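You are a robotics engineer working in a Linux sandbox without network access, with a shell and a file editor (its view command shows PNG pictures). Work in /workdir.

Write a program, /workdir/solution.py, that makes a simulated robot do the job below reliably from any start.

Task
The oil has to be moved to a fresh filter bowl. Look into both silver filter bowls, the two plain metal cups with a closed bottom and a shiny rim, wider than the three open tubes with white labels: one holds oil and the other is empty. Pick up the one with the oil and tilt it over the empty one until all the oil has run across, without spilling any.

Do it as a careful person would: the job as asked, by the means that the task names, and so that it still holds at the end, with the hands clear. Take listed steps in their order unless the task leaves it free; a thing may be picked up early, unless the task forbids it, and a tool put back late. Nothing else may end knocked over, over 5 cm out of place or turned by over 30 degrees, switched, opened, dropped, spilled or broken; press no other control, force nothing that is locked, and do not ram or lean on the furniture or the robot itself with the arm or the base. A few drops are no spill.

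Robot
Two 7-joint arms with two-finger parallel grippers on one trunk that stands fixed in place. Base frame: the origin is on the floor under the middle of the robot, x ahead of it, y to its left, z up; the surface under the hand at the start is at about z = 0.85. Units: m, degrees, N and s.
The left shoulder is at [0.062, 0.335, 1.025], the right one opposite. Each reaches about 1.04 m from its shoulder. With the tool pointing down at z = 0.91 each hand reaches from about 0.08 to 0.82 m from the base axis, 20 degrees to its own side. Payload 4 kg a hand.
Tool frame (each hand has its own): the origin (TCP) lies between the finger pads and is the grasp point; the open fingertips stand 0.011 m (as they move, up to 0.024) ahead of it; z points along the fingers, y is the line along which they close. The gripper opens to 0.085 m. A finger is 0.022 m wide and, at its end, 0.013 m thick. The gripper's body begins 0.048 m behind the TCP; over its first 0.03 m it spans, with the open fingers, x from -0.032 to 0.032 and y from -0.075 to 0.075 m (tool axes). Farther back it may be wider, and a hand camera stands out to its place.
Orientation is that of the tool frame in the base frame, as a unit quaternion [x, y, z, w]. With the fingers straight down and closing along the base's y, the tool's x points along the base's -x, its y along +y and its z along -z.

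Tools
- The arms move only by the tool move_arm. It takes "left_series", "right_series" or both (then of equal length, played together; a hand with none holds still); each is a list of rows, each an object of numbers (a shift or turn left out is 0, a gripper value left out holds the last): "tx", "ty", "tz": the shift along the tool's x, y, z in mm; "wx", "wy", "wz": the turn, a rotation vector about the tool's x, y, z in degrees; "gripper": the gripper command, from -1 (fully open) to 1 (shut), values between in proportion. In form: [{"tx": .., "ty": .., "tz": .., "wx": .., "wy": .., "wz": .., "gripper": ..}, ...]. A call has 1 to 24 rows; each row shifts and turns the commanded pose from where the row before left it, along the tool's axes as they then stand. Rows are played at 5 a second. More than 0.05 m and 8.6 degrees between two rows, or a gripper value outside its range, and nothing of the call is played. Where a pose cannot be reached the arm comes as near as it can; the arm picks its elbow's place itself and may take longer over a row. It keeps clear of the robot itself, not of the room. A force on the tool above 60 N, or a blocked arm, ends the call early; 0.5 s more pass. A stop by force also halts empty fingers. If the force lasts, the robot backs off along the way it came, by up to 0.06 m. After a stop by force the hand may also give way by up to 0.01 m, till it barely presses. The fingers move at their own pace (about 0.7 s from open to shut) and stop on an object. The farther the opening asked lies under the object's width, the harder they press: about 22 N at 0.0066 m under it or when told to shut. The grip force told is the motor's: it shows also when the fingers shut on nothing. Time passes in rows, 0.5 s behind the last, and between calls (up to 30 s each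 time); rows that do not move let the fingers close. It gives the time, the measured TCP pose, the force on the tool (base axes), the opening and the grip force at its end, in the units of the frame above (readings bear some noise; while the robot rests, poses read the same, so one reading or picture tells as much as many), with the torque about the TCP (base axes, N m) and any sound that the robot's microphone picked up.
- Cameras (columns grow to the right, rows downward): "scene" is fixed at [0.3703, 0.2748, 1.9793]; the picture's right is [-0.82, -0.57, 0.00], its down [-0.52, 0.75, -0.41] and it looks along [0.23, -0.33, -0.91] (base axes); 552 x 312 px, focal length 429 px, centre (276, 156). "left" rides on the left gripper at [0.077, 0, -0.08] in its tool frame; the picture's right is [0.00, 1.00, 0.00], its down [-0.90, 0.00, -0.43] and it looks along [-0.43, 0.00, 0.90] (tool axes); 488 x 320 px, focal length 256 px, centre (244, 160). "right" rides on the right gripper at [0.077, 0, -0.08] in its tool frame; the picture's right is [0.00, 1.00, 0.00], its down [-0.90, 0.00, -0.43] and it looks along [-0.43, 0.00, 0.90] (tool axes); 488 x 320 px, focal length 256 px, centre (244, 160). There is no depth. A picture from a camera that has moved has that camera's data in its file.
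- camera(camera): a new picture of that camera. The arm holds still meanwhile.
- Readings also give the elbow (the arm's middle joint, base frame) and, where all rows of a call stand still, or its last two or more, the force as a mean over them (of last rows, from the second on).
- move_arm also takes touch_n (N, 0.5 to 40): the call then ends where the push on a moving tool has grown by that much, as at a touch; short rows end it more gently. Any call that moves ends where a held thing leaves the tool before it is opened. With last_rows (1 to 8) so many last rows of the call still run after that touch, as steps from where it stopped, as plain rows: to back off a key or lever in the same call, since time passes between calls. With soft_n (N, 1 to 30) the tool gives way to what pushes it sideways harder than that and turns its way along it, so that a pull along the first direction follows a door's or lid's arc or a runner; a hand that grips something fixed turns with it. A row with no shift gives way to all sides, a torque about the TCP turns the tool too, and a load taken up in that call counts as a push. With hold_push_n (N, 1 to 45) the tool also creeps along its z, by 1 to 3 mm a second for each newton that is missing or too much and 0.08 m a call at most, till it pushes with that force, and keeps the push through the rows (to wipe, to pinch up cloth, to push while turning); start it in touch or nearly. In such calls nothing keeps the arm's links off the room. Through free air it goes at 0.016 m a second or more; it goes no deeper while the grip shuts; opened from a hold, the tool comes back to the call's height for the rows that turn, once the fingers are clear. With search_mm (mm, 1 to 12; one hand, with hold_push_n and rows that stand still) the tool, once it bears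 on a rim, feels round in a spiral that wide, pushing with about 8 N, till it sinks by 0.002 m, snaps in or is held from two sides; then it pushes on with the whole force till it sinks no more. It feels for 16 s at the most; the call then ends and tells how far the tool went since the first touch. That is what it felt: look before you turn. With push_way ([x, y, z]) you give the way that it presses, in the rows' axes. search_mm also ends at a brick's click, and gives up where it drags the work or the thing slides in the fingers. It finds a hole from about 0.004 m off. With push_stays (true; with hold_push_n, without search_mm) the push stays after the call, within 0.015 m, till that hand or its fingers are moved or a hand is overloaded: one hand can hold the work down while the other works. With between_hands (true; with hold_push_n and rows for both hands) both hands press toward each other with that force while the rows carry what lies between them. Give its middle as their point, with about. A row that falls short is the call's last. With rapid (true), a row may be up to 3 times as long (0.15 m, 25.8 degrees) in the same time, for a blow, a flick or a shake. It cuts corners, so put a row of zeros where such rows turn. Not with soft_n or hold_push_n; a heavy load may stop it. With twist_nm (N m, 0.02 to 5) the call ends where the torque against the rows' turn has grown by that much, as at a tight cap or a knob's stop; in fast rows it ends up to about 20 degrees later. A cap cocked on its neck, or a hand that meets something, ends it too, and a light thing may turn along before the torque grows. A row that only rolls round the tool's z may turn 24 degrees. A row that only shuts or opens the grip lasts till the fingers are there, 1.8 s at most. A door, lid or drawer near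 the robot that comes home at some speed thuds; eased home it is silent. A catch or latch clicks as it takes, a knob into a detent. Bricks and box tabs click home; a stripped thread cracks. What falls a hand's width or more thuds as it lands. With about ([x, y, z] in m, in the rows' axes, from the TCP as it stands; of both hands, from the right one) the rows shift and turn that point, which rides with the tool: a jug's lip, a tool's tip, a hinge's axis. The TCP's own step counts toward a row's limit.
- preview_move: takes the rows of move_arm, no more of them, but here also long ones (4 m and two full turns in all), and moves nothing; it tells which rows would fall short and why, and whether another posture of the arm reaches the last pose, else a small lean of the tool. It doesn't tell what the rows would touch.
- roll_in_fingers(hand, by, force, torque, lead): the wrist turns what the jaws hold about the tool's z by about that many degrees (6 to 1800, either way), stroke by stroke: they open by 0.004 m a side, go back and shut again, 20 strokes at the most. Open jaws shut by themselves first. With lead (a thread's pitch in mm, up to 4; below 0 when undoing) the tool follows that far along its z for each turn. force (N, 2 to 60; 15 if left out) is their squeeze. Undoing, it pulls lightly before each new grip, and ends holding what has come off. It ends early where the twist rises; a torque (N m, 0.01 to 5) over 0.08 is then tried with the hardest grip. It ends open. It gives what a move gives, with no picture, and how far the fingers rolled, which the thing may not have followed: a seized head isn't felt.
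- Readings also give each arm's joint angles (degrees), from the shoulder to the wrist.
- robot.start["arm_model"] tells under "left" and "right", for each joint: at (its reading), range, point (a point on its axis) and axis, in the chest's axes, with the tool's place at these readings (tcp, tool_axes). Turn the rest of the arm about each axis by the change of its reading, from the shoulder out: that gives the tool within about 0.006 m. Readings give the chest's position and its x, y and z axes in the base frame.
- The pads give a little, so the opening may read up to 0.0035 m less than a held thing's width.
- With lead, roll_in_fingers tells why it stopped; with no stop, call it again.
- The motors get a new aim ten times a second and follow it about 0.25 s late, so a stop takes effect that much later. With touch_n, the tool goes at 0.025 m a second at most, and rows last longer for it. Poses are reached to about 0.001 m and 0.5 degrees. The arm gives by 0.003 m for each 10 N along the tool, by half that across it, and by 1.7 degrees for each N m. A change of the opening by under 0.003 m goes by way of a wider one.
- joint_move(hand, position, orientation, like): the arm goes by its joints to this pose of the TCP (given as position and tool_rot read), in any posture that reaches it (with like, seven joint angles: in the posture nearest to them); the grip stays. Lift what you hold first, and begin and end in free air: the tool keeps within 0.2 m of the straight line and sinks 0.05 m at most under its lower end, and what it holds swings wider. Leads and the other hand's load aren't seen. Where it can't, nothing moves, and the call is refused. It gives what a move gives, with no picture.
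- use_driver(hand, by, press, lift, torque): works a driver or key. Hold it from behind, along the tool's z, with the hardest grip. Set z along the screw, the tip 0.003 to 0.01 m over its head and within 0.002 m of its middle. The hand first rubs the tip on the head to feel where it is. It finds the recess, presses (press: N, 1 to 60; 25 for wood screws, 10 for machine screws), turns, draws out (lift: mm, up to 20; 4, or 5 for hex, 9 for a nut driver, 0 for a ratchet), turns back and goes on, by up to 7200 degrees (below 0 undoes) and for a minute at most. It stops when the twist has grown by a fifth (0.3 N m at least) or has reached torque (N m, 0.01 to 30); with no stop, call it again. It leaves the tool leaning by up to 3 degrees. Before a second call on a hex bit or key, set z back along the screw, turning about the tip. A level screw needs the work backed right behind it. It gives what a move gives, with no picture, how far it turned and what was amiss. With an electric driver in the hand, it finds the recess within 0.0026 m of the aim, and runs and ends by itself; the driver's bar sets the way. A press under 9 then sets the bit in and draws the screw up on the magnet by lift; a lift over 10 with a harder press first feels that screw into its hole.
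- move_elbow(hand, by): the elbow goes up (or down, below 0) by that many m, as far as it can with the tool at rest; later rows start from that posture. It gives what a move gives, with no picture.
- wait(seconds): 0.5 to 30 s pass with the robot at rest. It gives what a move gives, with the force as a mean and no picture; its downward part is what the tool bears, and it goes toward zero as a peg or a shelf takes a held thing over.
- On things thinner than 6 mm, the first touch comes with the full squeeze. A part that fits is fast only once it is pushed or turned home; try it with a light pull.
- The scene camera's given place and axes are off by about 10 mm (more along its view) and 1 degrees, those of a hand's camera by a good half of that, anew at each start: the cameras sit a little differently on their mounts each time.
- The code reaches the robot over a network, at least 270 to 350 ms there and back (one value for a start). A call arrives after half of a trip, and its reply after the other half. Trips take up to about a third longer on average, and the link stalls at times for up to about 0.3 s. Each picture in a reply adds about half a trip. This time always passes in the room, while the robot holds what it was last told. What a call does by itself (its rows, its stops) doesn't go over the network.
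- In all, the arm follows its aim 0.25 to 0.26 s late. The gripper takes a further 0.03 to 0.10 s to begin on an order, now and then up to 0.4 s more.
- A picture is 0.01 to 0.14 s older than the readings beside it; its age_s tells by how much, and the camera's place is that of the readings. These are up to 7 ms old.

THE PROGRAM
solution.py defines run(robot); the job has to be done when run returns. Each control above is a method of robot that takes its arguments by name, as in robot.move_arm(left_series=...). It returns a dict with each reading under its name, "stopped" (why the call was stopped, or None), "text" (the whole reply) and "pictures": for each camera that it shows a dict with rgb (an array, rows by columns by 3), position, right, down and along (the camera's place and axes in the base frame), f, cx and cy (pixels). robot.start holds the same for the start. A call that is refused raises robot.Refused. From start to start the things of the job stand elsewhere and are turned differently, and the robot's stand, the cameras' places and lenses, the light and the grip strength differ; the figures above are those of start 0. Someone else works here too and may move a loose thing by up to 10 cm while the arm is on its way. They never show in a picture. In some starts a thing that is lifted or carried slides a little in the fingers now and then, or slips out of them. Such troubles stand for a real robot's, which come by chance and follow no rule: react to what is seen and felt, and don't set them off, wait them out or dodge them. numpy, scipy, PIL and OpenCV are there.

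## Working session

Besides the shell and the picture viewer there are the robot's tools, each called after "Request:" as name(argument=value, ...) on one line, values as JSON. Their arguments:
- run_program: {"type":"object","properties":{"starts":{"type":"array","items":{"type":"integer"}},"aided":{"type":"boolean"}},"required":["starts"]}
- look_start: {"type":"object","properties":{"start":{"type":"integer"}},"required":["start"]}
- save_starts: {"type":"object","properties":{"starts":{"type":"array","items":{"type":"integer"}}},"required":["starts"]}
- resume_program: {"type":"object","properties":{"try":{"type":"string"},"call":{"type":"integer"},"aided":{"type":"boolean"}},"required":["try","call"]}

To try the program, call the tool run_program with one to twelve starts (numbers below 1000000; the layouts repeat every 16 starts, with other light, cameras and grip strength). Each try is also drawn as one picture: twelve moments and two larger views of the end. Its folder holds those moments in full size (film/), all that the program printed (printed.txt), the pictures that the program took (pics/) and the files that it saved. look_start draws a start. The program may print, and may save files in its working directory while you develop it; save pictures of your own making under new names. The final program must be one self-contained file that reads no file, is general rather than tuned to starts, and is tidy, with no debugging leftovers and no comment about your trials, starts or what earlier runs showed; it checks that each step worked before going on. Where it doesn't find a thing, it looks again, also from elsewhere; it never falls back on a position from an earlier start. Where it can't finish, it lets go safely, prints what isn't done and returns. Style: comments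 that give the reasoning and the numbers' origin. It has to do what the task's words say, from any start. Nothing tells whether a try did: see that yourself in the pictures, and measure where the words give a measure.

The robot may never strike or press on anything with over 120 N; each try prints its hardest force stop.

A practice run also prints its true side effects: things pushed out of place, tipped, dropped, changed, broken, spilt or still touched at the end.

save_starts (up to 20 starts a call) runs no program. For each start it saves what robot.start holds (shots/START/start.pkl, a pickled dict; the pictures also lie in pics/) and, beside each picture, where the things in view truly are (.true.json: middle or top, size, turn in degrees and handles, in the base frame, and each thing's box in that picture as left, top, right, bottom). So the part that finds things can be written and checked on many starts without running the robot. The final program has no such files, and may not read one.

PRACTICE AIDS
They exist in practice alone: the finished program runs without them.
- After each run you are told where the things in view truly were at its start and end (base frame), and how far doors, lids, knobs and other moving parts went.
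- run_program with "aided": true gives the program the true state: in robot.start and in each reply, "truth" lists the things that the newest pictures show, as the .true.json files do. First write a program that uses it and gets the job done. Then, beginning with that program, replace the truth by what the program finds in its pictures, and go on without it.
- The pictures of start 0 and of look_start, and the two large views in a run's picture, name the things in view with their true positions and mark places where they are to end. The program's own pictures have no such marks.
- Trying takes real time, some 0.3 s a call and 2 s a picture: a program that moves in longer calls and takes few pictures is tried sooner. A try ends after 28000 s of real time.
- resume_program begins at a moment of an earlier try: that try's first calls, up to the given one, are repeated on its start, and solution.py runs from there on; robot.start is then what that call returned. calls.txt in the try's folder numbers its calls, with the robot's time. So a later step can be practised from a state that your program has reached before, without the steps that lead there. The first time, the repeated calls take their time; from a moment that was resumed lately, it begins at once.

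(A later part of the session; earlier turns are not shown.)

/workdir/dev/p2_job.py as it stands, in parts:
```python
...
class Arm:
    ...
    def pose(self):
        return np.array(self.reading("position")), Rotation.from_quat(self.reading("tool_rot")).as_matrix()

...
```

```bash
cd /workdir; grep -v '^ *$' runs/007_start1/printed.txt | cut -c1-200 | head -150
```

```text
[1] 8.4 park<_run_code<_run_module_as_main left [0.3741, 0.5527, 1.2598] q[-23, -14, 9, 89, 4, 70, -3] F[0.1, -0.7, 0.3] w0.085   
[2] 16.9 park<_run_code<_run_module_as_main right [0.3743, -0.5527, 1.2602] q[-23, -14, 9, 89, 4, 70, -3] F[0.2, -0.6, 0.2] w0.0854   
[3] cam scene leads<survey<_run_code truth [([0.753, 0.067, 0.91], 0), ([0.646, -0.103, 0.91], 0)]
[4] 22.3 hover<look_into<survey right [0.4729, -0.1753, 1.2091] q[2, -13, -13, 104, -10, 44, 10] F[0.3, 0.4, 0.4] w0.0854   ["right joints allow a turn about the tool's z of: [230.0, -230.0]"]
[5] cam right look<look_into<survey truth [([0.753, 0.067, 0.91], 0), ([0.646, -0.103, 0.91], 0)]
     mount [-0.4  2.6  4. ] -0.2 0.68
     rim err [-4.6 -6.   0. ] 0.55 slack 0.003
     OVERRIDE
     rim err [-1.  -3.3  0. ] 0.45 slack 0.003
     scale 1.0
     rim other [ 0.679 -0.002  0.97 ] 0.24
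     rim other [ 0.825 -0.135  0.97 ] 0.23
[6] 25.6 look_into<survey right [0.5802, -0.1324, 1.0585] q[8, 10, -15, 111, 10, 14, -8] F[0.3, -1.1, -0.6] w0.0854   ["right joints allow a turn about the tool's z of: [240.0, -240.0]"]
[7] cam right look<look_into<survey truth [([0.753, 0.067, 0.91], 0), ([0.646, -0.103, 0.91], 0)]
     mount [-0.1  2.4  4.7] -0.15 0.69
     rim err [ 0.6 -1.6  0. ] 0.49 slack 0.003
     scale 1.0
     rim err [-1.1 -3.4  0. ] 0.55 slack 0.003
     rim other [ 0.806 -0.121  0.97 ] 0.2
     rim other [ 0.677 -0.004  0.97 ] 0.13
     oil 0.0
[8] 31.0 hover<look_into<survey left [0.5791, 0.1308, 1.2103] q[-1, 4, -24, 89, 2, 43, -1] F[0.1, 0.1, -0.6] w0.085   ["left joints allow a turn about the tool's z of: [180.0, -170.0]"]
[9] cam left look<look_into<survey truth [([0.753, 0.067, 0.91], 0), ([0.646, -0.103, 0.91], 0)]
     mount [-2.6 -0.3  1.4] -0.42 0.65
     rim err [0.7 2.4 0. ] 0.54 slack 0.003
     rim err [-0.8  0.9  0. ] 0.48 slack 0.003
     scale 0.94
     rim other [ 0.854 -0.057  0.97 ] 0.25
     rim other [ 0.929 -0.005  0.97 ] 0.19
[10] 34.7 look_into<survey left [0.6855, 0.0934, 1.0586] q[10, 24, -16, 92, 17, 20, -14] F[0.3, -0.3, 0.0] w0.085   ["left joints allow a turn about the tool's z of: [230.0, -230.0]"]
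[11] cam left look<look_into<survey truth [([0.753, 0.067, 0.91], 0), ([0.646, -0.103, 0.91], 0)]
     mount [-2.6 -0.   1.5] -0.39 0.68
     rim err [ 0.1 -0.2  0. ] 0.54 slack 0.003
     scale 0.98
     rim other [ 0.848 -0.038  0.97 ] 0.24
     rim other [0.919 0.005 0.97 ] 0.54
     rim err [ 1.1 12.7  0. ] 0.24 slack 0.003
     OVERRIDE
     oil 0.43
[12] 38.7 hover<pick_up right [0.4694, -0.1743, 1.2117] q[2, -13, -13, 104, -10, 45, 10] F[0.0, 0.6, 0.6] w0.0854   ["right joints allow a turn about the tool's z of: [230.0, -230.0]"]
[13] 40.2 pick_up left [0.6885, 0.0925, 1.0603] q[10, 24, -14, 91, 18, 21, -14] F[-0.5, 0.6, -0.3] w0.085   ["left joints allow a turn about the tool's z of: [230.0, -230.0]"]
[14] cam right look<watch_target<pick_up truth [([0.753, 0.067, 0.91], 0), ([0.646, -0.103, 0.91], 0)]
     mount [-0.   2.7  4.4] -0.0 0.69
     rim err [ 2.3 -2.7  0. ] 0.51 slack 0.003
     rim err [-0.6 -4.2  0. ] 0.43 slack 0.003
     scale 0.96
     rim other [ 0.678 -0.004  0.97 ] 0.22
     rim other [ 0.824 -0.137  0.97 ] 0.23
[15] cam left look<pick_up<_run_code truth [([0.753, 0.067, 0.91], 0), ([0.646, -0.103, 0.91], 0)]
     mount [-3.1 -0.2  1.1] -0.46 0.69
     rim err [0.1 0.1 0. ] 0.56 slack 0.003
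     scale 1.0
     rim other [ 0.853 -0.04   0.97 ] 0.24
     rim err [0.6 1.2 0. ] 0.58 slack 0.003
     rim other [0.921 0.002 0.97 ] 0.48
[16] 46.4 pick_up left [0.681, 0.0952, 0.9647] q[30, 45, 13, 124, 3, -68, -10] F[0.0, -0.1, 0.5] w0.085   ["left joints allow a turn about the tool's z of: [320.0, -310.0]"]
[17] cam left look<pick_up<_run_code truth [([0.753, 0.067, 0.91], 0), ([0.646, -0.103, 0.91], 0)]
     mount [-2.5 -0.4  1.6] -0.28 0.69
     rim err [ 0.6 -0.2  0. ] 0.67 slack 0.008
[18] 50.9 pick_up left [0.7506, 0.0692, 0.9243] q[29, 54, 12, 109, 1, -62, -10] F[0.2, -0.2, 0.6] w0.085   ["left joints allow a turn about the tool's z of: [310.0, -310.0]"]
[19] 52.7 shut<pick_up<_run_code left [0.7504, 0.0689, 0.9249] q[29, 54, 12, 109, 1, -62, -10] F[-1.2, -0.1, -0.4] w0.0722 [-0.29, -0.22, -0.09]  ["left joints allow a turn about the tool's z of: [310
[20] cam left look<check_grip<pick_up truth [([0.753, 0.068, 0.91], 0), ([0.646, -0.103, 0.91], 0)]
     grip [46.2  0.3 -5. ] 10.1 0.69
[21] 56.5 pick_up left [0.7509, 0.0699, 0.9696] q[28, 47, 12, 110, 4, -57, -11] F[0.7, -0.2, -3.5] w0.0722   ["left joints allow a turn about the tool's z of: [320.0, -320.0]"]
[22] cam left look<check_grip<pick_up truth [([0.754, 0.068, 0.955], 1), ([0.646, -0.103, 0.91], 0)]
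     grip [46.3  0.7 -5.1] 10.1 0.67
[23] cam right look<watch_target<bring_to_target truth [([0.754, 0.068, 0.955], 1), ([0.646, -0.103, 0.91], 0)]
     mount [-0.3  2.5  4.4] -0.0 0.69
     rim err [-0.2 -4.1  0. ] 0.43 slack 0.003
     scale 0.96
     rim other [0.735 0.049 0.97 ] 0.26
     rim other [ 0.648 -0.005  0.97 ] 0.18
     rim other [ 0.825 -0.136  0.97 ] 0.23
[24] 62.1 carry<bring_to_target left [0.7103, 0.0029, 0.9677] q[30, 47, 10, 111, 12, -60, -12] F[-0.2, 0.8, -3.1] w0.0722   ["left joints allow a turn about the tool's z of: [320.0, -320.0]"]
[25] cam left look<check_grip<bring_to_target truth [([0.713, 0.001, 0.953], 0), ([0.646, -0.103, 0.91], 0)]
     grip [45.8  0.2 -4.9] 10.1 0.66
[26] cam right look<watch_target<bring_to_target truth [([0.713, 0.001, 0.953], 0), ([0.646, -0.103, 0.91], 0)]
     rim other [0.748 0.021 0.97 ] 0.52
     rim err [-0.5 -3.8  0. ] 0.42 slack 0.003
     scale 0.96
     rim other [0.671 0.019 0.97 ] 0.14
     rim other [ 0.824 -0.138  0.97 ] 0.22
[27] 69.1 tilt_to<pour left [0.6814, -0.0419, 1.0215] q[55, 44, 29, 113, -7, -53, 29] F[1.0, -0.4, -3.3] w0.0722   ["left joints allow a turn about the tool's z of: [290.0, -360.0]"]
[28] 71.5 load<pour<_run_code left [0.6816, -0.0426, 1.0211] q[55, 44, 29, 112, -7, -53, 29] F[-0.6, 0.0, -4.5] w0.0722 [-0.03, -0.12, -4.22]  
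[29] cam left look<check_grip<check_aim truth [([0.69, -0.035, 1.01], 44), ([0.646, -0.103, 0.91], 0)]
     grip [46.   1.3 -5.3] 10.2 0.66
     rim err [-0.4 -1.1  0. ] 0.67 slack 0.012
[30] 76.3 tilt_to<pour left [0.6823, -0.0404, 1.018] q[58, 47, 34, 113, -8, -55, 35] F[-0.1, -1.3, -4.0] w0.0722   ["left joints allow a turn about the tool's z of: [280.0, -360.0]"]
[31] cam left look<check_grip<check_aim truth [([0.692, -0.032, 1.009], 54), ([0.646, -0.103, 0.91], 0)]
     grip [46.4  1.5 -5.2] 10.1 0.62
     rim err [-0.9 -1.3  0. ] 0.71 slack 0.012
[32] 82.3 tilt_to<pour left [0.68, -0.0436, 1.0212] q[63, 49, 38, 113, -11, -56, 44] F[0.2, 0.5, -4.1] w0.0722   ["left joints allow a turn about the tool's z of: [270.0, -360.0]"]
[33] cam left look<check_grip<check_aim truth [([0.69, -0.034, 1.015], 65), ([0.646, -0.103, 0.91], 0)]
     grip [46.1  1.1 -5.1] 10.1 0.57
     rim err [-1.1 -1.   0. ] 0.66 slack 0.012
[34] 88.4 tilt_to<pour left [0.6782, -0.0452, 1.026] q[66, 51, 43, 113, -12, -57, 51] F[0.3, 0.9, -3.4] w0.0722   ["left joints allow a turn about the tool's z of: [260.0, -360.0]"]
[35] cam left look<check_grip<check_aim truth [([0.689, -0.035, 1.022], 76), ([0.646, -0.103, 0.91], 0)]
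     grip [46.4  1.7 -5.1] 10.0 0.59
     rim err [-1.7 -1.1  0. ] 0.62 slack 0.012
[36] 94.3 tilt_to<pour left [0.6742, -0.051, 1.0292] q[70, 54, 47, 113, -14, -57, 58] F[-0.1, 0.0, -2.9] w0.0722   ["left joints allow a turn about the tool's z of: [240.0, -360.0]"]
[37] cam left look<check_grip<check_aim truth [([0.685, -0.041, 1.029], 88), ([0.646, -0.103, 0.91], 0)]
     grip [47.2  1.3 -5.2] 10.0 0.59
     rim err [-2.9 -1.2  0. ] 0.52 slack 0.012
[38] 99.9 tilt_to<pour left [0.6683, -0.0604, 1.0389] q[74, 58, 53, 113, -16, -58, 68] F[0.2, 0.1, -2.4] w0.0722   ["left joints allow a turn about the tool's z of: [210.0, -360.0]"]
[39] cam left look<check_grip<check_aim truth [([0.679, -0.05, 1.042], 101), ([0.646, -0.103, 0.91], 0)]
     grip [46.7  1.6 -5.1] 10.1 0.58
     rim err [-4.  -1.3  0. ] 0.37 slack 0.012
[40] 105.4 tilt_to<pour left [0.656, -0.0775, 1.0501] q[80, 65, 62, 113, -18, -59, 81] F[0.5, 0.6, -2.7] w0.0722   ["left joints allow a turn about the tool's z of: [180.0, -360.0]"]
[41] 111.3 load<pour<_run_code left [0.6563, -0.0772, 1.0503] q[80, 65, 62, 113, -18, -59, 81] F[-0.1, -0.6, -2.0] w0.0722 [-0.04, 0.13, -2.31]  
poured 1.9 N of oil
[42] cam left look<check_grip<check_aim truth [([0.666, -0.069, 1.059], 125), ([0.646, -0.103, 0.91], 0)]
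     grip [47.4  1.6 -5.6] 10.0 0.55
     rim err [-5.4 -0.8  0. ] 0.53 slack 0.012
     OVERRIDE
[43] 118.7 tilt_to<tilt_back<pour left [0.6814, -0.0398, 1.0212] q[55, 44, 29, 113, -7, -53, 29] F[0.1, -0.5, -2.1] w0.0722   ["left joints allow a turn about the tool's z of: [290.0, -360.0]"]
[44] 122.4 tilt_to<tilt_back<pour left [0.7099, 0.0045, 0.9669] q[29, 47, 9, 111, 13, -60, -12] F[-0.4, 0.2, -2.3] w0.0722   ["left joints allow a turn about the tool's z of: [320.0, -320.0]"]
[45] cam left look<check_grip<put_back truth [([0.713, 0.003, 0.952], 1), ([0.646, -0.103, 0.91], 0)]
     grip [46.   0.6 -5.4] 10.1 0.65
[46] 126.6 carry<put_back left [0.7497, 0.07, 0.9682] q[29, 47, 13, 110, 3, -57, -11] F[-0.2, 0.4, -2.7] w0.0722   ["left joints allow a turn about the tool's z of: [320.0, -320.0]"]
[47] cam left look<check_grip<put_back truth [([0.753, 0.068, 0.954], 1), ([0.646, -0.103, 0.91], 0)]
     grip [46.3  0.5 -5.1] 10.1 0.66
[48] 130.2 set_down<put_back left [0.7501, 0.0683, 0.936] q[29, 52, 12, 110, 2, -61, -11] F[-0.7, -0.2, -1.8] w0.0722   ["left joints allow a turn about the tool's z of: [320.0, -310.0]"]
[49] 132.7 set_down<put_back left [0.75, 0.0705, 0.9249] q[28, 54, 12, 110, 2, -63, -10] F[-0.8, 0.4, -0.9] w0.0722  stopped in row 8 (left hand): the force on the tool changed by as much as was asked
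[50] 134.0 open<let_go<set_down left [0.7499, 0.0705, 0.9249] q[29, 54, 12, 110, 2, -63, -10] F[-0.7, 0.9, 1.0] w0.0853 [-0.02, -0.2, -0.47]  ["left joints allow a turn about the tool's z of: [310.0, 
[51] 138.1 back_off<let_go<set_down left [0.6807, 0.0969, 1.0605] q[29, 30, 12, 122, 5, -52, -8] F[0.3, -0.8, 0.1] w0.0853   ["left joints allow a turn about the tool's z of: [350.0, -350.0]"]
[52] 139.6 hover<look_into<survey right [0.469, -0.1728, 1.2104] q[2, -13, -13, 104, -10, 45, 11] F[0.2, -0.1, 0.1] w0.0854   ["right joints allow a turn about the tool's z of: [230.0, -230.0]"]
[53] cam right look<look_into<survey truth [([0.753, 0.069, 0.91], 0), ([0.646, -0.103, 0.91], 0)]
     rim err [-4.4 -7.   0. ] 0.49 slack 0.003
     OVERRIDE
     rim err [ 0.1 -3.8  0. ] 0.47 slack 0.003
     scale 0.96
     rim other [ 0.672 -0.007  0.97 ] 0.23
     rim other [ 0.824 -0.136  0.97 ] 0.23
[54] 142.8 look_into<survey right [0.5815, -0.1335, 1.0583] q[9, 10, -14, 111, 10, 14, -9] F[0.2, -0.2, -0.4] w0.0854   ["right joints allow a turn about the tool's z of: [240.0, -240.0]"]
[55] cam right look<look_into<survey truth [([0.753, 0.069, 0.91], 0), ([0.646, -0.103, 0.91], 0)]
     rim err [ 0.9 -1.5  0. ] 0.51 slack 0.003
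     scale 1.0
     rim err [-1.3 -3.8  0. ] 0.5 slack 0.003
     rim other [ 0.807 -0.122  0.97 ] 0.2
     rim other [ 0.68  -0.005  0.97 ] 0.14
     oil 0.36
[56] 147.3 hover<look_into<survey left [0.5753, 0.1376, 1.21] q[2, 3, -20, 90, 1, 42, 0] F[0.3, -0.2, -0.8] w0.0853   ["left joints allow a turn about the tool's z of: [180.0, -170.0]"]
[57] cam left look<look_into<survey truth [([0.753, 0.069, 0.91], 0), ([0.646, -0.103, 0.91], 0)]
     rim err [0.  2.1 0. ] 0.58 slack 0.003
     rim err [-1.7 -0.2  0. ] 0.46 slack 0.003
     scale 0.98
     rim other [ 0.853 -0.057  0.97 ] 0.24
     rim other [ 0.928 -0.006  0.97 ] 0.19
[58] 150.5 look_into<survey left [0.6853, 0.0916, 1.0598] q[12, 24, -13, 91, 16, 21, -12] F[0.5, -0.4, -0.6] w0.0853   ["left joints allow a turn about the tool's z of: [230.0, -230.0]"]
[59] cam left look<look_into<survey truth [([0.753, 0.069, 0.91], 0), ([0.646, -0.103, 0.91], 0)]
```

```bash
cd /workdir; grep -v '^ *$' runs/007_start4/printed.txt | grep -v -E "mount|scale|rim other" | cut -c1-260 | sed -n 20,62p; grep -E "looking|done|poured" runs/007_start14/printed.txt
```

```text
[14] 45.8 hover<pick_up right [0.3715, -0.3541, 1.2078] q[-7, -31, -1, 113, -2, 53, 2] F[0.4, -0.3, 1.2] w0.0852   ["right joints allow a turn about the tool's z of: [250.0, -250.0]"]
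[15] 48.2 pick_up left [0.5717, -0.034, 1.0599] q[20, 19, -19, 99, 21, 18, -18] F[0.0, 0.4, -0.7] w0.0853   ["left joints allow a turn about the tool's z of: [230.0, -230.0]"]
[16] cam right look<watch_target<pick_up truth [([0.629, -0.073, 0.91], 0), ([0.559, -0.365, 0.91], 0)]
     rim err [-0.  -3.1  0. ] 0.46 slack 0.003
[17] cam left look<pick_up<_run_code truth [([0.629, -0.073, 0.91], 0), ([0.559, -0.365, 0.91], 0)]
     rim err [ 1.1 -1.8  0. ] 0.57 slack 0.003
[18] 53.7 pick_up left [0.5673, -0.0274, 0.9642] q[45, 43, 15, 132, 4, -75, -10] F[1.2, 0.1, -0.5] w0.0853   ["left joints allow a turn about the tool's z of: [300.0, -310.0]"]
[19] cam left look<pick_up<_run_code truth [([0.629, -0.073, 0.91], 0), ([0.559, -0.365, 0.91], 0)]
     rim err [0.4 0.3 0. ] 0.66 slack 0.008
[20] 58.0 pick_up left [0.6283, -0.0704, 0.9257] q[44, 52, 14, 118, 2, -69, -11] F[-0.2, 0.2, 0.3] w0.0853   ["left joints allow a turn about the tool's z of: [260.0, -310.0]"]
[21] 59.7 shut<pick_up<_run_code left [0.6282, -0.0708, 0.9257] q[44, 52, 14, 118, 2, -69, -11] F[0.1, 0.8, -0.7] w0.0717 [-0.12, -0.19, 0.19]  ["left joints allow a turn about the tool's z of: [260.0, -310.0]"]
[22] cam left look<check_grip<pick_up truth [([0.63, -0.072, 0.91], 0), ([0.559, -0.365, 0.91], 0)]
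     grip [44.1 -0.2 -6.3] 11.2 0.65
[23] 63.5 pick_up left [0.6277, -0.0698, 0.9708] q[45, 44, 14, 118, 3, -61, -11] F[0.3, 0.0, -4.3] w0.0717   ["left joints allow a turn about the tool's z of: [320.0, -320.0]"]
[24] cam left look<check_grip<pick_up truth [([0.629, -0.071, 0.955], 1), ([0.559, -0.365, 0.91], 0)]
     grip [43.8 -0.  -6.4] 11.3 0.66
[25] cam right look<watch_target<bring_to_target truth [([0.629, -0.071, 0.955], 1), ([0.559, -0.365, 0.91], 0)]
     rim err [ 0.2 -3.3  0. ] 0.47 slack 0.003
[26] 68.4 carry<bring_to_target left [0.627, -0.1525, 0.9694] q[52, 47, 13, 108, -7, -52, -7] F[-0.5, 0.0, -3.4] w0.0717   ["left joints allow a turn about the tool's z of: [310.0, -320.0]"]
[27] cam left look<check_grip<bring_to_target truth [([0.629, -0.153, 0.954], 1), ([0.559, -0.365, 0.91], 0)]
     grip [44.2 -0.4 -5.7] 11.4 0.64
[28] cam right look<watch_target<bring_to_target truth [([0.629, -0.153, 0.954], 1), ([0.559, -0.365, 0.91], 0)]
     rim err [ 0.  -3.2  0. ] 0.47 slack 0.003
[29] 73.8 carry<bring_to_target left [0.6301, -0.2622, 0.9713] q[63, 53, 17, 90, -23, -38, 0] F[0.6, -0.3, -4.3] w0.0717   ["left joints allow a turn about the tool's z of: [360.0, -330.0]"]
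[30] cam left look<check_grip<bring_to_target truth [([0.631, -0.263, 0.956], 1), ([0.559, -0.365, 0.91], 0)]
     grip [44.  -0.3 -6.5] 11.2 0.64
[31] cam right look<watch_target<bring_to_target truth [([0.631, -0.263, 0.956], 1), ([0.559, -0.365, 0.91], 0)]
     rim err [-0.1 -3.1  0. ] 0.46 slack 0.003
[32] 80.9 tilt_to<pour left [0.5969, -0.3089, 1.0205] q[88, 62, 52, 81, -52, -20, 46] F[0.8, 0.2, -3.9] w0.0717   ["left joints allow a turn about the tool's z of: [330.0, -360.0]"]
[33] 83.2 load<pour<_run_code left [0.597, -0.3088, 1.0207] q[88, 62, 52, 81, -52, -20, 46] F[0.3, 0.2, -3.9] w0.0717 [0.05, 0.17, -4.27]  
[34] cam left look<check_grip<check_aim truth [([0.605, -0.301, 1.01], 45), ([0.559, -0.365, 0.91], 0)]
     grip [44.2  0.6 -6.1] 11.1 0.64
     rim err [ 0.3 -1.2  0. ] 0.75 slack 0.012
[35] 87.8 tilt_to<pour left [0.597, -0.3077, 1.0261] q[90, 65, 57, 81, -53, -18, 51] F[-2.3, -0.4, 6.0] w0.0717   ["left joints allow a turn about the tool's z of: [320.0, -360.0]"]
[36] 89.2 tilt_to<pour left [0.5968, -0.3081, 1.0259] q[91, 66, 58, 81, -55, -18, 52] F[-4.6, 1.2, 12.6] w0.0717   ["left joints allow a turn about the tool's z of: [320.0, -360.0]"]
looking again: the left arm fell short by 0.007 m
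[37] 91.3 tilt_to<tilt_back<recover left [0.6002, -0.3057, 1.0183] q[88, 62, 51, 82, -50, -21, 44] F[-0.3, 2.4, 10.6] w0.0717   ["left joints allow a turn about the tool's z of: [330.0, -360.0]"]
[38] 92.7 tilt_to<tilt_back<recover left [0.6, -0.3056, 1.0188] q[88, 62, 52, 82, -51, -20, 45] F[-1.3, 4.5, 7.7] w0.0717   ["left joints allow a turn about the tool's z of: [330.0, -360.0]"]
[39] 96.3 tilt_to<tilt_back<recover left [0.627, -0.2639, 0.9619] q[64, 55, 18, 90, -24, -40, 1] F[-0.9, 0.1, -4.4] w0.0717   ["left joints allow a turn about the tool's z of: [330.0, -330.0]"]
[40] 97.7 tilt_to<tilt_back<recover left [0.6292, -0.2634, 0.9707] q[63, 54, 18, 90, -23, -38, 0] F[-0.6, -0.3, -4.4] w0.0717   ["left joints allow a turn about the tool's z of: [360.0, -340.0]"]
[41] 99.7 set_down<recover left [0.6298, -0.2623, 0.937] q[63, 57, 17, 90, -22, -42, -1] F[-0.7, 0.5, -3.9] w0.0709   ["left joints allow a turn about the tool's z of: [310.0, -320.0]"]
[42] 102.0 set_down<recover left [0.6285, -0.2635, 0.9273] q[63, 58, 17, 90, -23, -44, -2] F[-0.3, 0.2, -2.1] w0.0709  stopped in row 8 (left hand): the force on the tool changed by as much as was asked; the commanded pose now lies on the row's line, as far al
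[43] 103.2 open<let_go<set_down left [0.6286, -0.2636, 0.9277] q[63, 58, 17, 90, -23, -43, -2] F[0.1, 0.6, -0.3] w0.0853 [-0.23, 0.11, -0.48]  ["left joints allow a turn about the tool's z of: [300.0, -310.0]"]
looking again: the left arm stopped: stopped in row 7 (left hand): the arm was blocked; the commanded pose is now the measured one
looking again: the left arm stopped: stopped in row 7 (left hand): the arm was blocked; the commanded pose is now the measured one
looking again: the left arm stopped: stopped in row 7 (left hand): the arm was blocked; the commanded pose is now the measured one
looking again: the left arm stopped: stopped in row 7 (left hand): the arm was blocked; the commanded pose is now the measured one
looking again: the left arm stopped: stopped in row 7 (left hand): the arm was blocked; the commanded pose is now the measured one
looking again: the left arm stopped: stopped in row 7 (left hand): the arm was blocked; the commanded pose is now the measured one
looking again: the left arm stopped: stopped in row 7 (left hand): the arm was blocked; the commanded pose is now the measured one
not done: the left arm stopped: stopped in row 7 (left hand): the arm was blocked; the commanded pose is now the measured one
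```

```bash
cd /workdir; cat > dev/show.sh <<'E'
grep -v '^ *$' runs/$1/printed.txt | sed -E "s/\[\"(left|right) joints allow a turn about the tool's z of: [^\"]*\"\]//; s/<_run_code//; s/<_run_module_as_main//; s/; the commanded pose.*//" | grep -v -E "${2:-mount|scale|rim other}" | cut -c1-230
E
chmod +x dev/show.sh; dev/show.sh 007_start4 "^    |cam " | sed -n 27,44p; echo; dev/show.sh 007_start14 "^    |cam " | sed -n 1,20p
```

```text
[42] 102.0 set_down<recover left [0.6285, -0.2635, 0.9273] q[63, 58, 17, 90, -23, -44, -2] F[-0.3, 0.2, -2.1] w0.0709  stopped in row 8 (left hand): the force on the tool changed by as much as was asked
[43] 103.2 open<let_go<set_down left [0.6286, -0.2636, 0.9277] q[63, 58, 17, 90, -23, -43, -2] F[0.1, 0.6, -0.3] w0.0853 [-0.23, 0.11, -0.48]  
[44] 107.0 back_off<let_go<set_down left [0.5681, -0.2212, 1.0611] q[68, 38, 19, 103, -26, -37, 6] F[0.9, -0.3, -0.9] w0.0853   
[45] 108.5 hover<look_into<survey right [0.3704, -0.3524, 1.2111] q[-7, -31, -1, 113, -2, 54, 2] F[0.3, 0.0, -0.6] w0.0852   
[47] 111.7 look_into<survey right [0.4899, -0.3626, 1.0589] q[-7, -8, -3, 129, -1, 14, 1] F[-0.7, 0.1, 0.5] w0.0852   
[49] 117.2 park<hover<look_into left [0.4939, 0.073, 1.2285] q[117, -2, 72, 88, 28, 59, -43] F[0.6, 0.6, 0.2] w0.0853   
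[50] 121.0 park<hover<look_into left [0.3744, 0.5542, 1.2605] q[73, -39, 39, 89, 57, 100, -51] F[0.3, -0.5, 0.8] w0.0853   
[51] 123.6 hover<look_into<survey right [0.4415, -0.2883, 1.2096] q[-1, -21, -3, 109, -5, 47, 6] F[0.3, 0.0, 0.4] w0.0852   
[53] 126.8 look_into<survey right [0.5611, -0.2729, 1.0605] q[0, 3, -7, 119, 0, 13, 0] F[0.0, -0.7, 0.6] w0.0852   
[55] 131.7 park<hover<pick_up right [0.3766, -0.5487, 1.2599] q[-18, -14, 11, 89, 6, 70, -6] F[0.2, -1.1, -0.1] w0.0852   
[56] 137.5 hover<pick_up left [0.5027, -0.1307, 1.2072] q[84, 19, 56, 78, -31, 49, 22] F[0.8, -0.5, 0.9] w0.0853   
[57] 140.1 hover<pick_up right [0.3678, -0.3528, 1.2118] q[-5, -32, 0, 113, 0, 54, 0] F[-0.5, 0.9, 0.0] w0.0852   
[58] 143.1 pick_up left [0.5829, -0.2158, 1.0609] q[68, 38, 42, 74, -48, 36, 33] F[0.3, -0.3, 0.0] w0.0853   
[61] 151.1 pick_up left [0.5787, -0.2096, 0.9654] q[12, 66, -56, 106, -7, -59, 52] F[0.0, 0.7, -0.4] w0.0853   
[63] 155.1 pick_up left [0.6297, -0.2637, 0.9245] q[17, 73, -53, 90, -3, -50, 53] F[0.4, -0.5, -0.1] w0.0853   
[64] 157.0 shut<pick_up left [0.6298, -0.2641, 0.925] q[17, 73, -53, 90, -3, -50, 53] F[-1.5, 0.5, 1.2] w0.0724 [-0.98, 0.23, 0.17]  
[66] 160.7 pick_up left [0.6303, -0.2615, 0.9685] q[17, 67, -54, 90, -10, -46, 54] F[0.6, 0.1, -4.1] w0.0739   
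[69] 165.9 carry<bring_to_target left [0.6397, -0.269, 0.9989] q[24, 70, -54, 87, -13, -65, 56] F[-0.6, -0.7, -4.1] w0.0739   

[1] 8.3 park left [0.3738, 0.5529, 1.2599] q[-24, -14, 8, 89, 4, 70, -3] F[0.7, 0.6, -0.2] w0.0851   
[2] 16.9 park right [0.3744, -0.5522, 1.26] q[-24, -14, 8, 89, 3, 70, -3] F[0.3, -0.3, -1.5] w0.0852   
[4] 22.7 hover<look_into<survey right [0.368, -0.2449, 1.2099] q[1, -30, -4, 113, -12, 53, 14] F[-0.7, -0.4, -0.4] w0.0852   
[6] 26.2 look_into<survey right [0.4997, -0.2099, 1.0595] q[2, -4, -11, 125, -12, 14, 14] F[-0.9, -0.4, 0.3] w0.0852   
[8] 32.2 hover<look_into<survey left [0.8004, 0.1132, 1.2113] q[6, 38, -28, 42, 24, 58, -9] F[0.5, 0.4, -1.0] w0.0851   
[10] 36.1 look_into<survey left [0.9236, 0.0792, 1.0591] q[12, 63, -24, 19, 25, 55, -4] F[-0.6, 0.3, 0.0] w0.0851   
[12] 40.0 hover<pick_up right [0.3821, -0.2435, 1.2087] q[2, -28, -5, 112, -11, 51, 12] F[0.7, 0.0, -0.1] w0.0852   
[13] 41.6 pick_up left [0.9206, 0.0793, 1.0609] q[13, 63, -24, 18, 25, 56, -5] F[0.1, -0.4, 0.4] w0.0851   
[16] 47.4 pick_up left [0.9227, 0.078, 0.9647] q[27, 61, 21, 74, 7, -34, -24] F[-0.4, -0.5, 1.0] w0.0851   
[18] 51.6 pick_up left [0.9938, 0.059, 0.9247] q[23, 74, 19, 50, 7, -23, -25] F[-0.1, -0.2, -1.1] w0.0851   
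[19] 54.3 shut<pick_up left [0.9942, 0.0579, 0.9248] q[23, 74, 19, 50, 7, -23, -25] F[-1.0, -0.2, -0.5] w0.0713 [0.04, -0.18, -0.02]  
[21] 58.2 pick_up left [0.9911, 0.0596, 0.926] q[22, 72, 17, 50, 10, -19, -25] F[-1.1, 0.6, -3.8] w0.0713  stopped in row 7 (left hand): the arm was blocked
looking again: the left arm stopped: stopped in row 7 (left hand): the arm was blocked
[22] 60.7 set_down<recover left [0.9921, 0.0587, 0.9288] q[22, 72, 18, 50, 8, -21, -24] F[-0.3, 0.2, -3.0] w0.0708   ["left joints allow a turn about the tool's z of: [350.0, -350.0]", 'stops so far: 1']
[23] 63.3 set_down<recover left [0.9943, 0.0584, 0.9286] q[23, 74, 19, 50, 6, -24, -24] F[0.7, -0.8, -2.1] w0.0708  stopped in row 8 (left hand): the force on the tool changed by as much as was asked
[24] 65.8 open<let_go<set_down left [0.9933, 0.0583, 0.9232] q[23, 74, 19, 50, 5, -24, -23] F[0.2, -0.4, 0.6] w0.0853 [-0.1, -0.13, -0.26]  ["left joints allow a turn about the tool's z of: [350.0, -350.0]", 'stops so far: 1']
[25] 70.0 back_off<let_go<set_down left [0.9223, 0.0808, 1.06] q[25, 52, 18, 72, 12, -25, -24] F[1.0, 0.8, 0.6] w0.0853   ["left joints allow a turn about the tool's z of: [350.0, -350.0]", 'stops so far: 1']
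[26] 71.4 hover<look_into<survey right [0.3822, -0.2437, 1.2097] q[2, -28, -5, 112, -11, 52, 12] F[-0.7, -0.1, -0.2] w0.0852   ["right joints allow a turn about the tool's z of: [210.0, -250.0]", 'stops so far: 1']
[28] 75.1 look_into<survey right [0.4989, -0.2106, 1.0598] q[4, -4, -10, 126, -12, 14, 13] F[0.1, 0.8, -0.7] w0.0852   ["right joints allow a turn about the tool's z of: [250.0, -240.0]", 'stops so far: 1']
[30] 79.3 hover<look_into<survey left [0.8126, 0.112, 1.2104] q[12, 38, -12, 39, 10, 58, -3] F[-0.4, 0.2, -0.2] w0.0853   ["left joints allow a turn about the tool's z of: [190.0, -180.0]", 'stops so far: 1']
```

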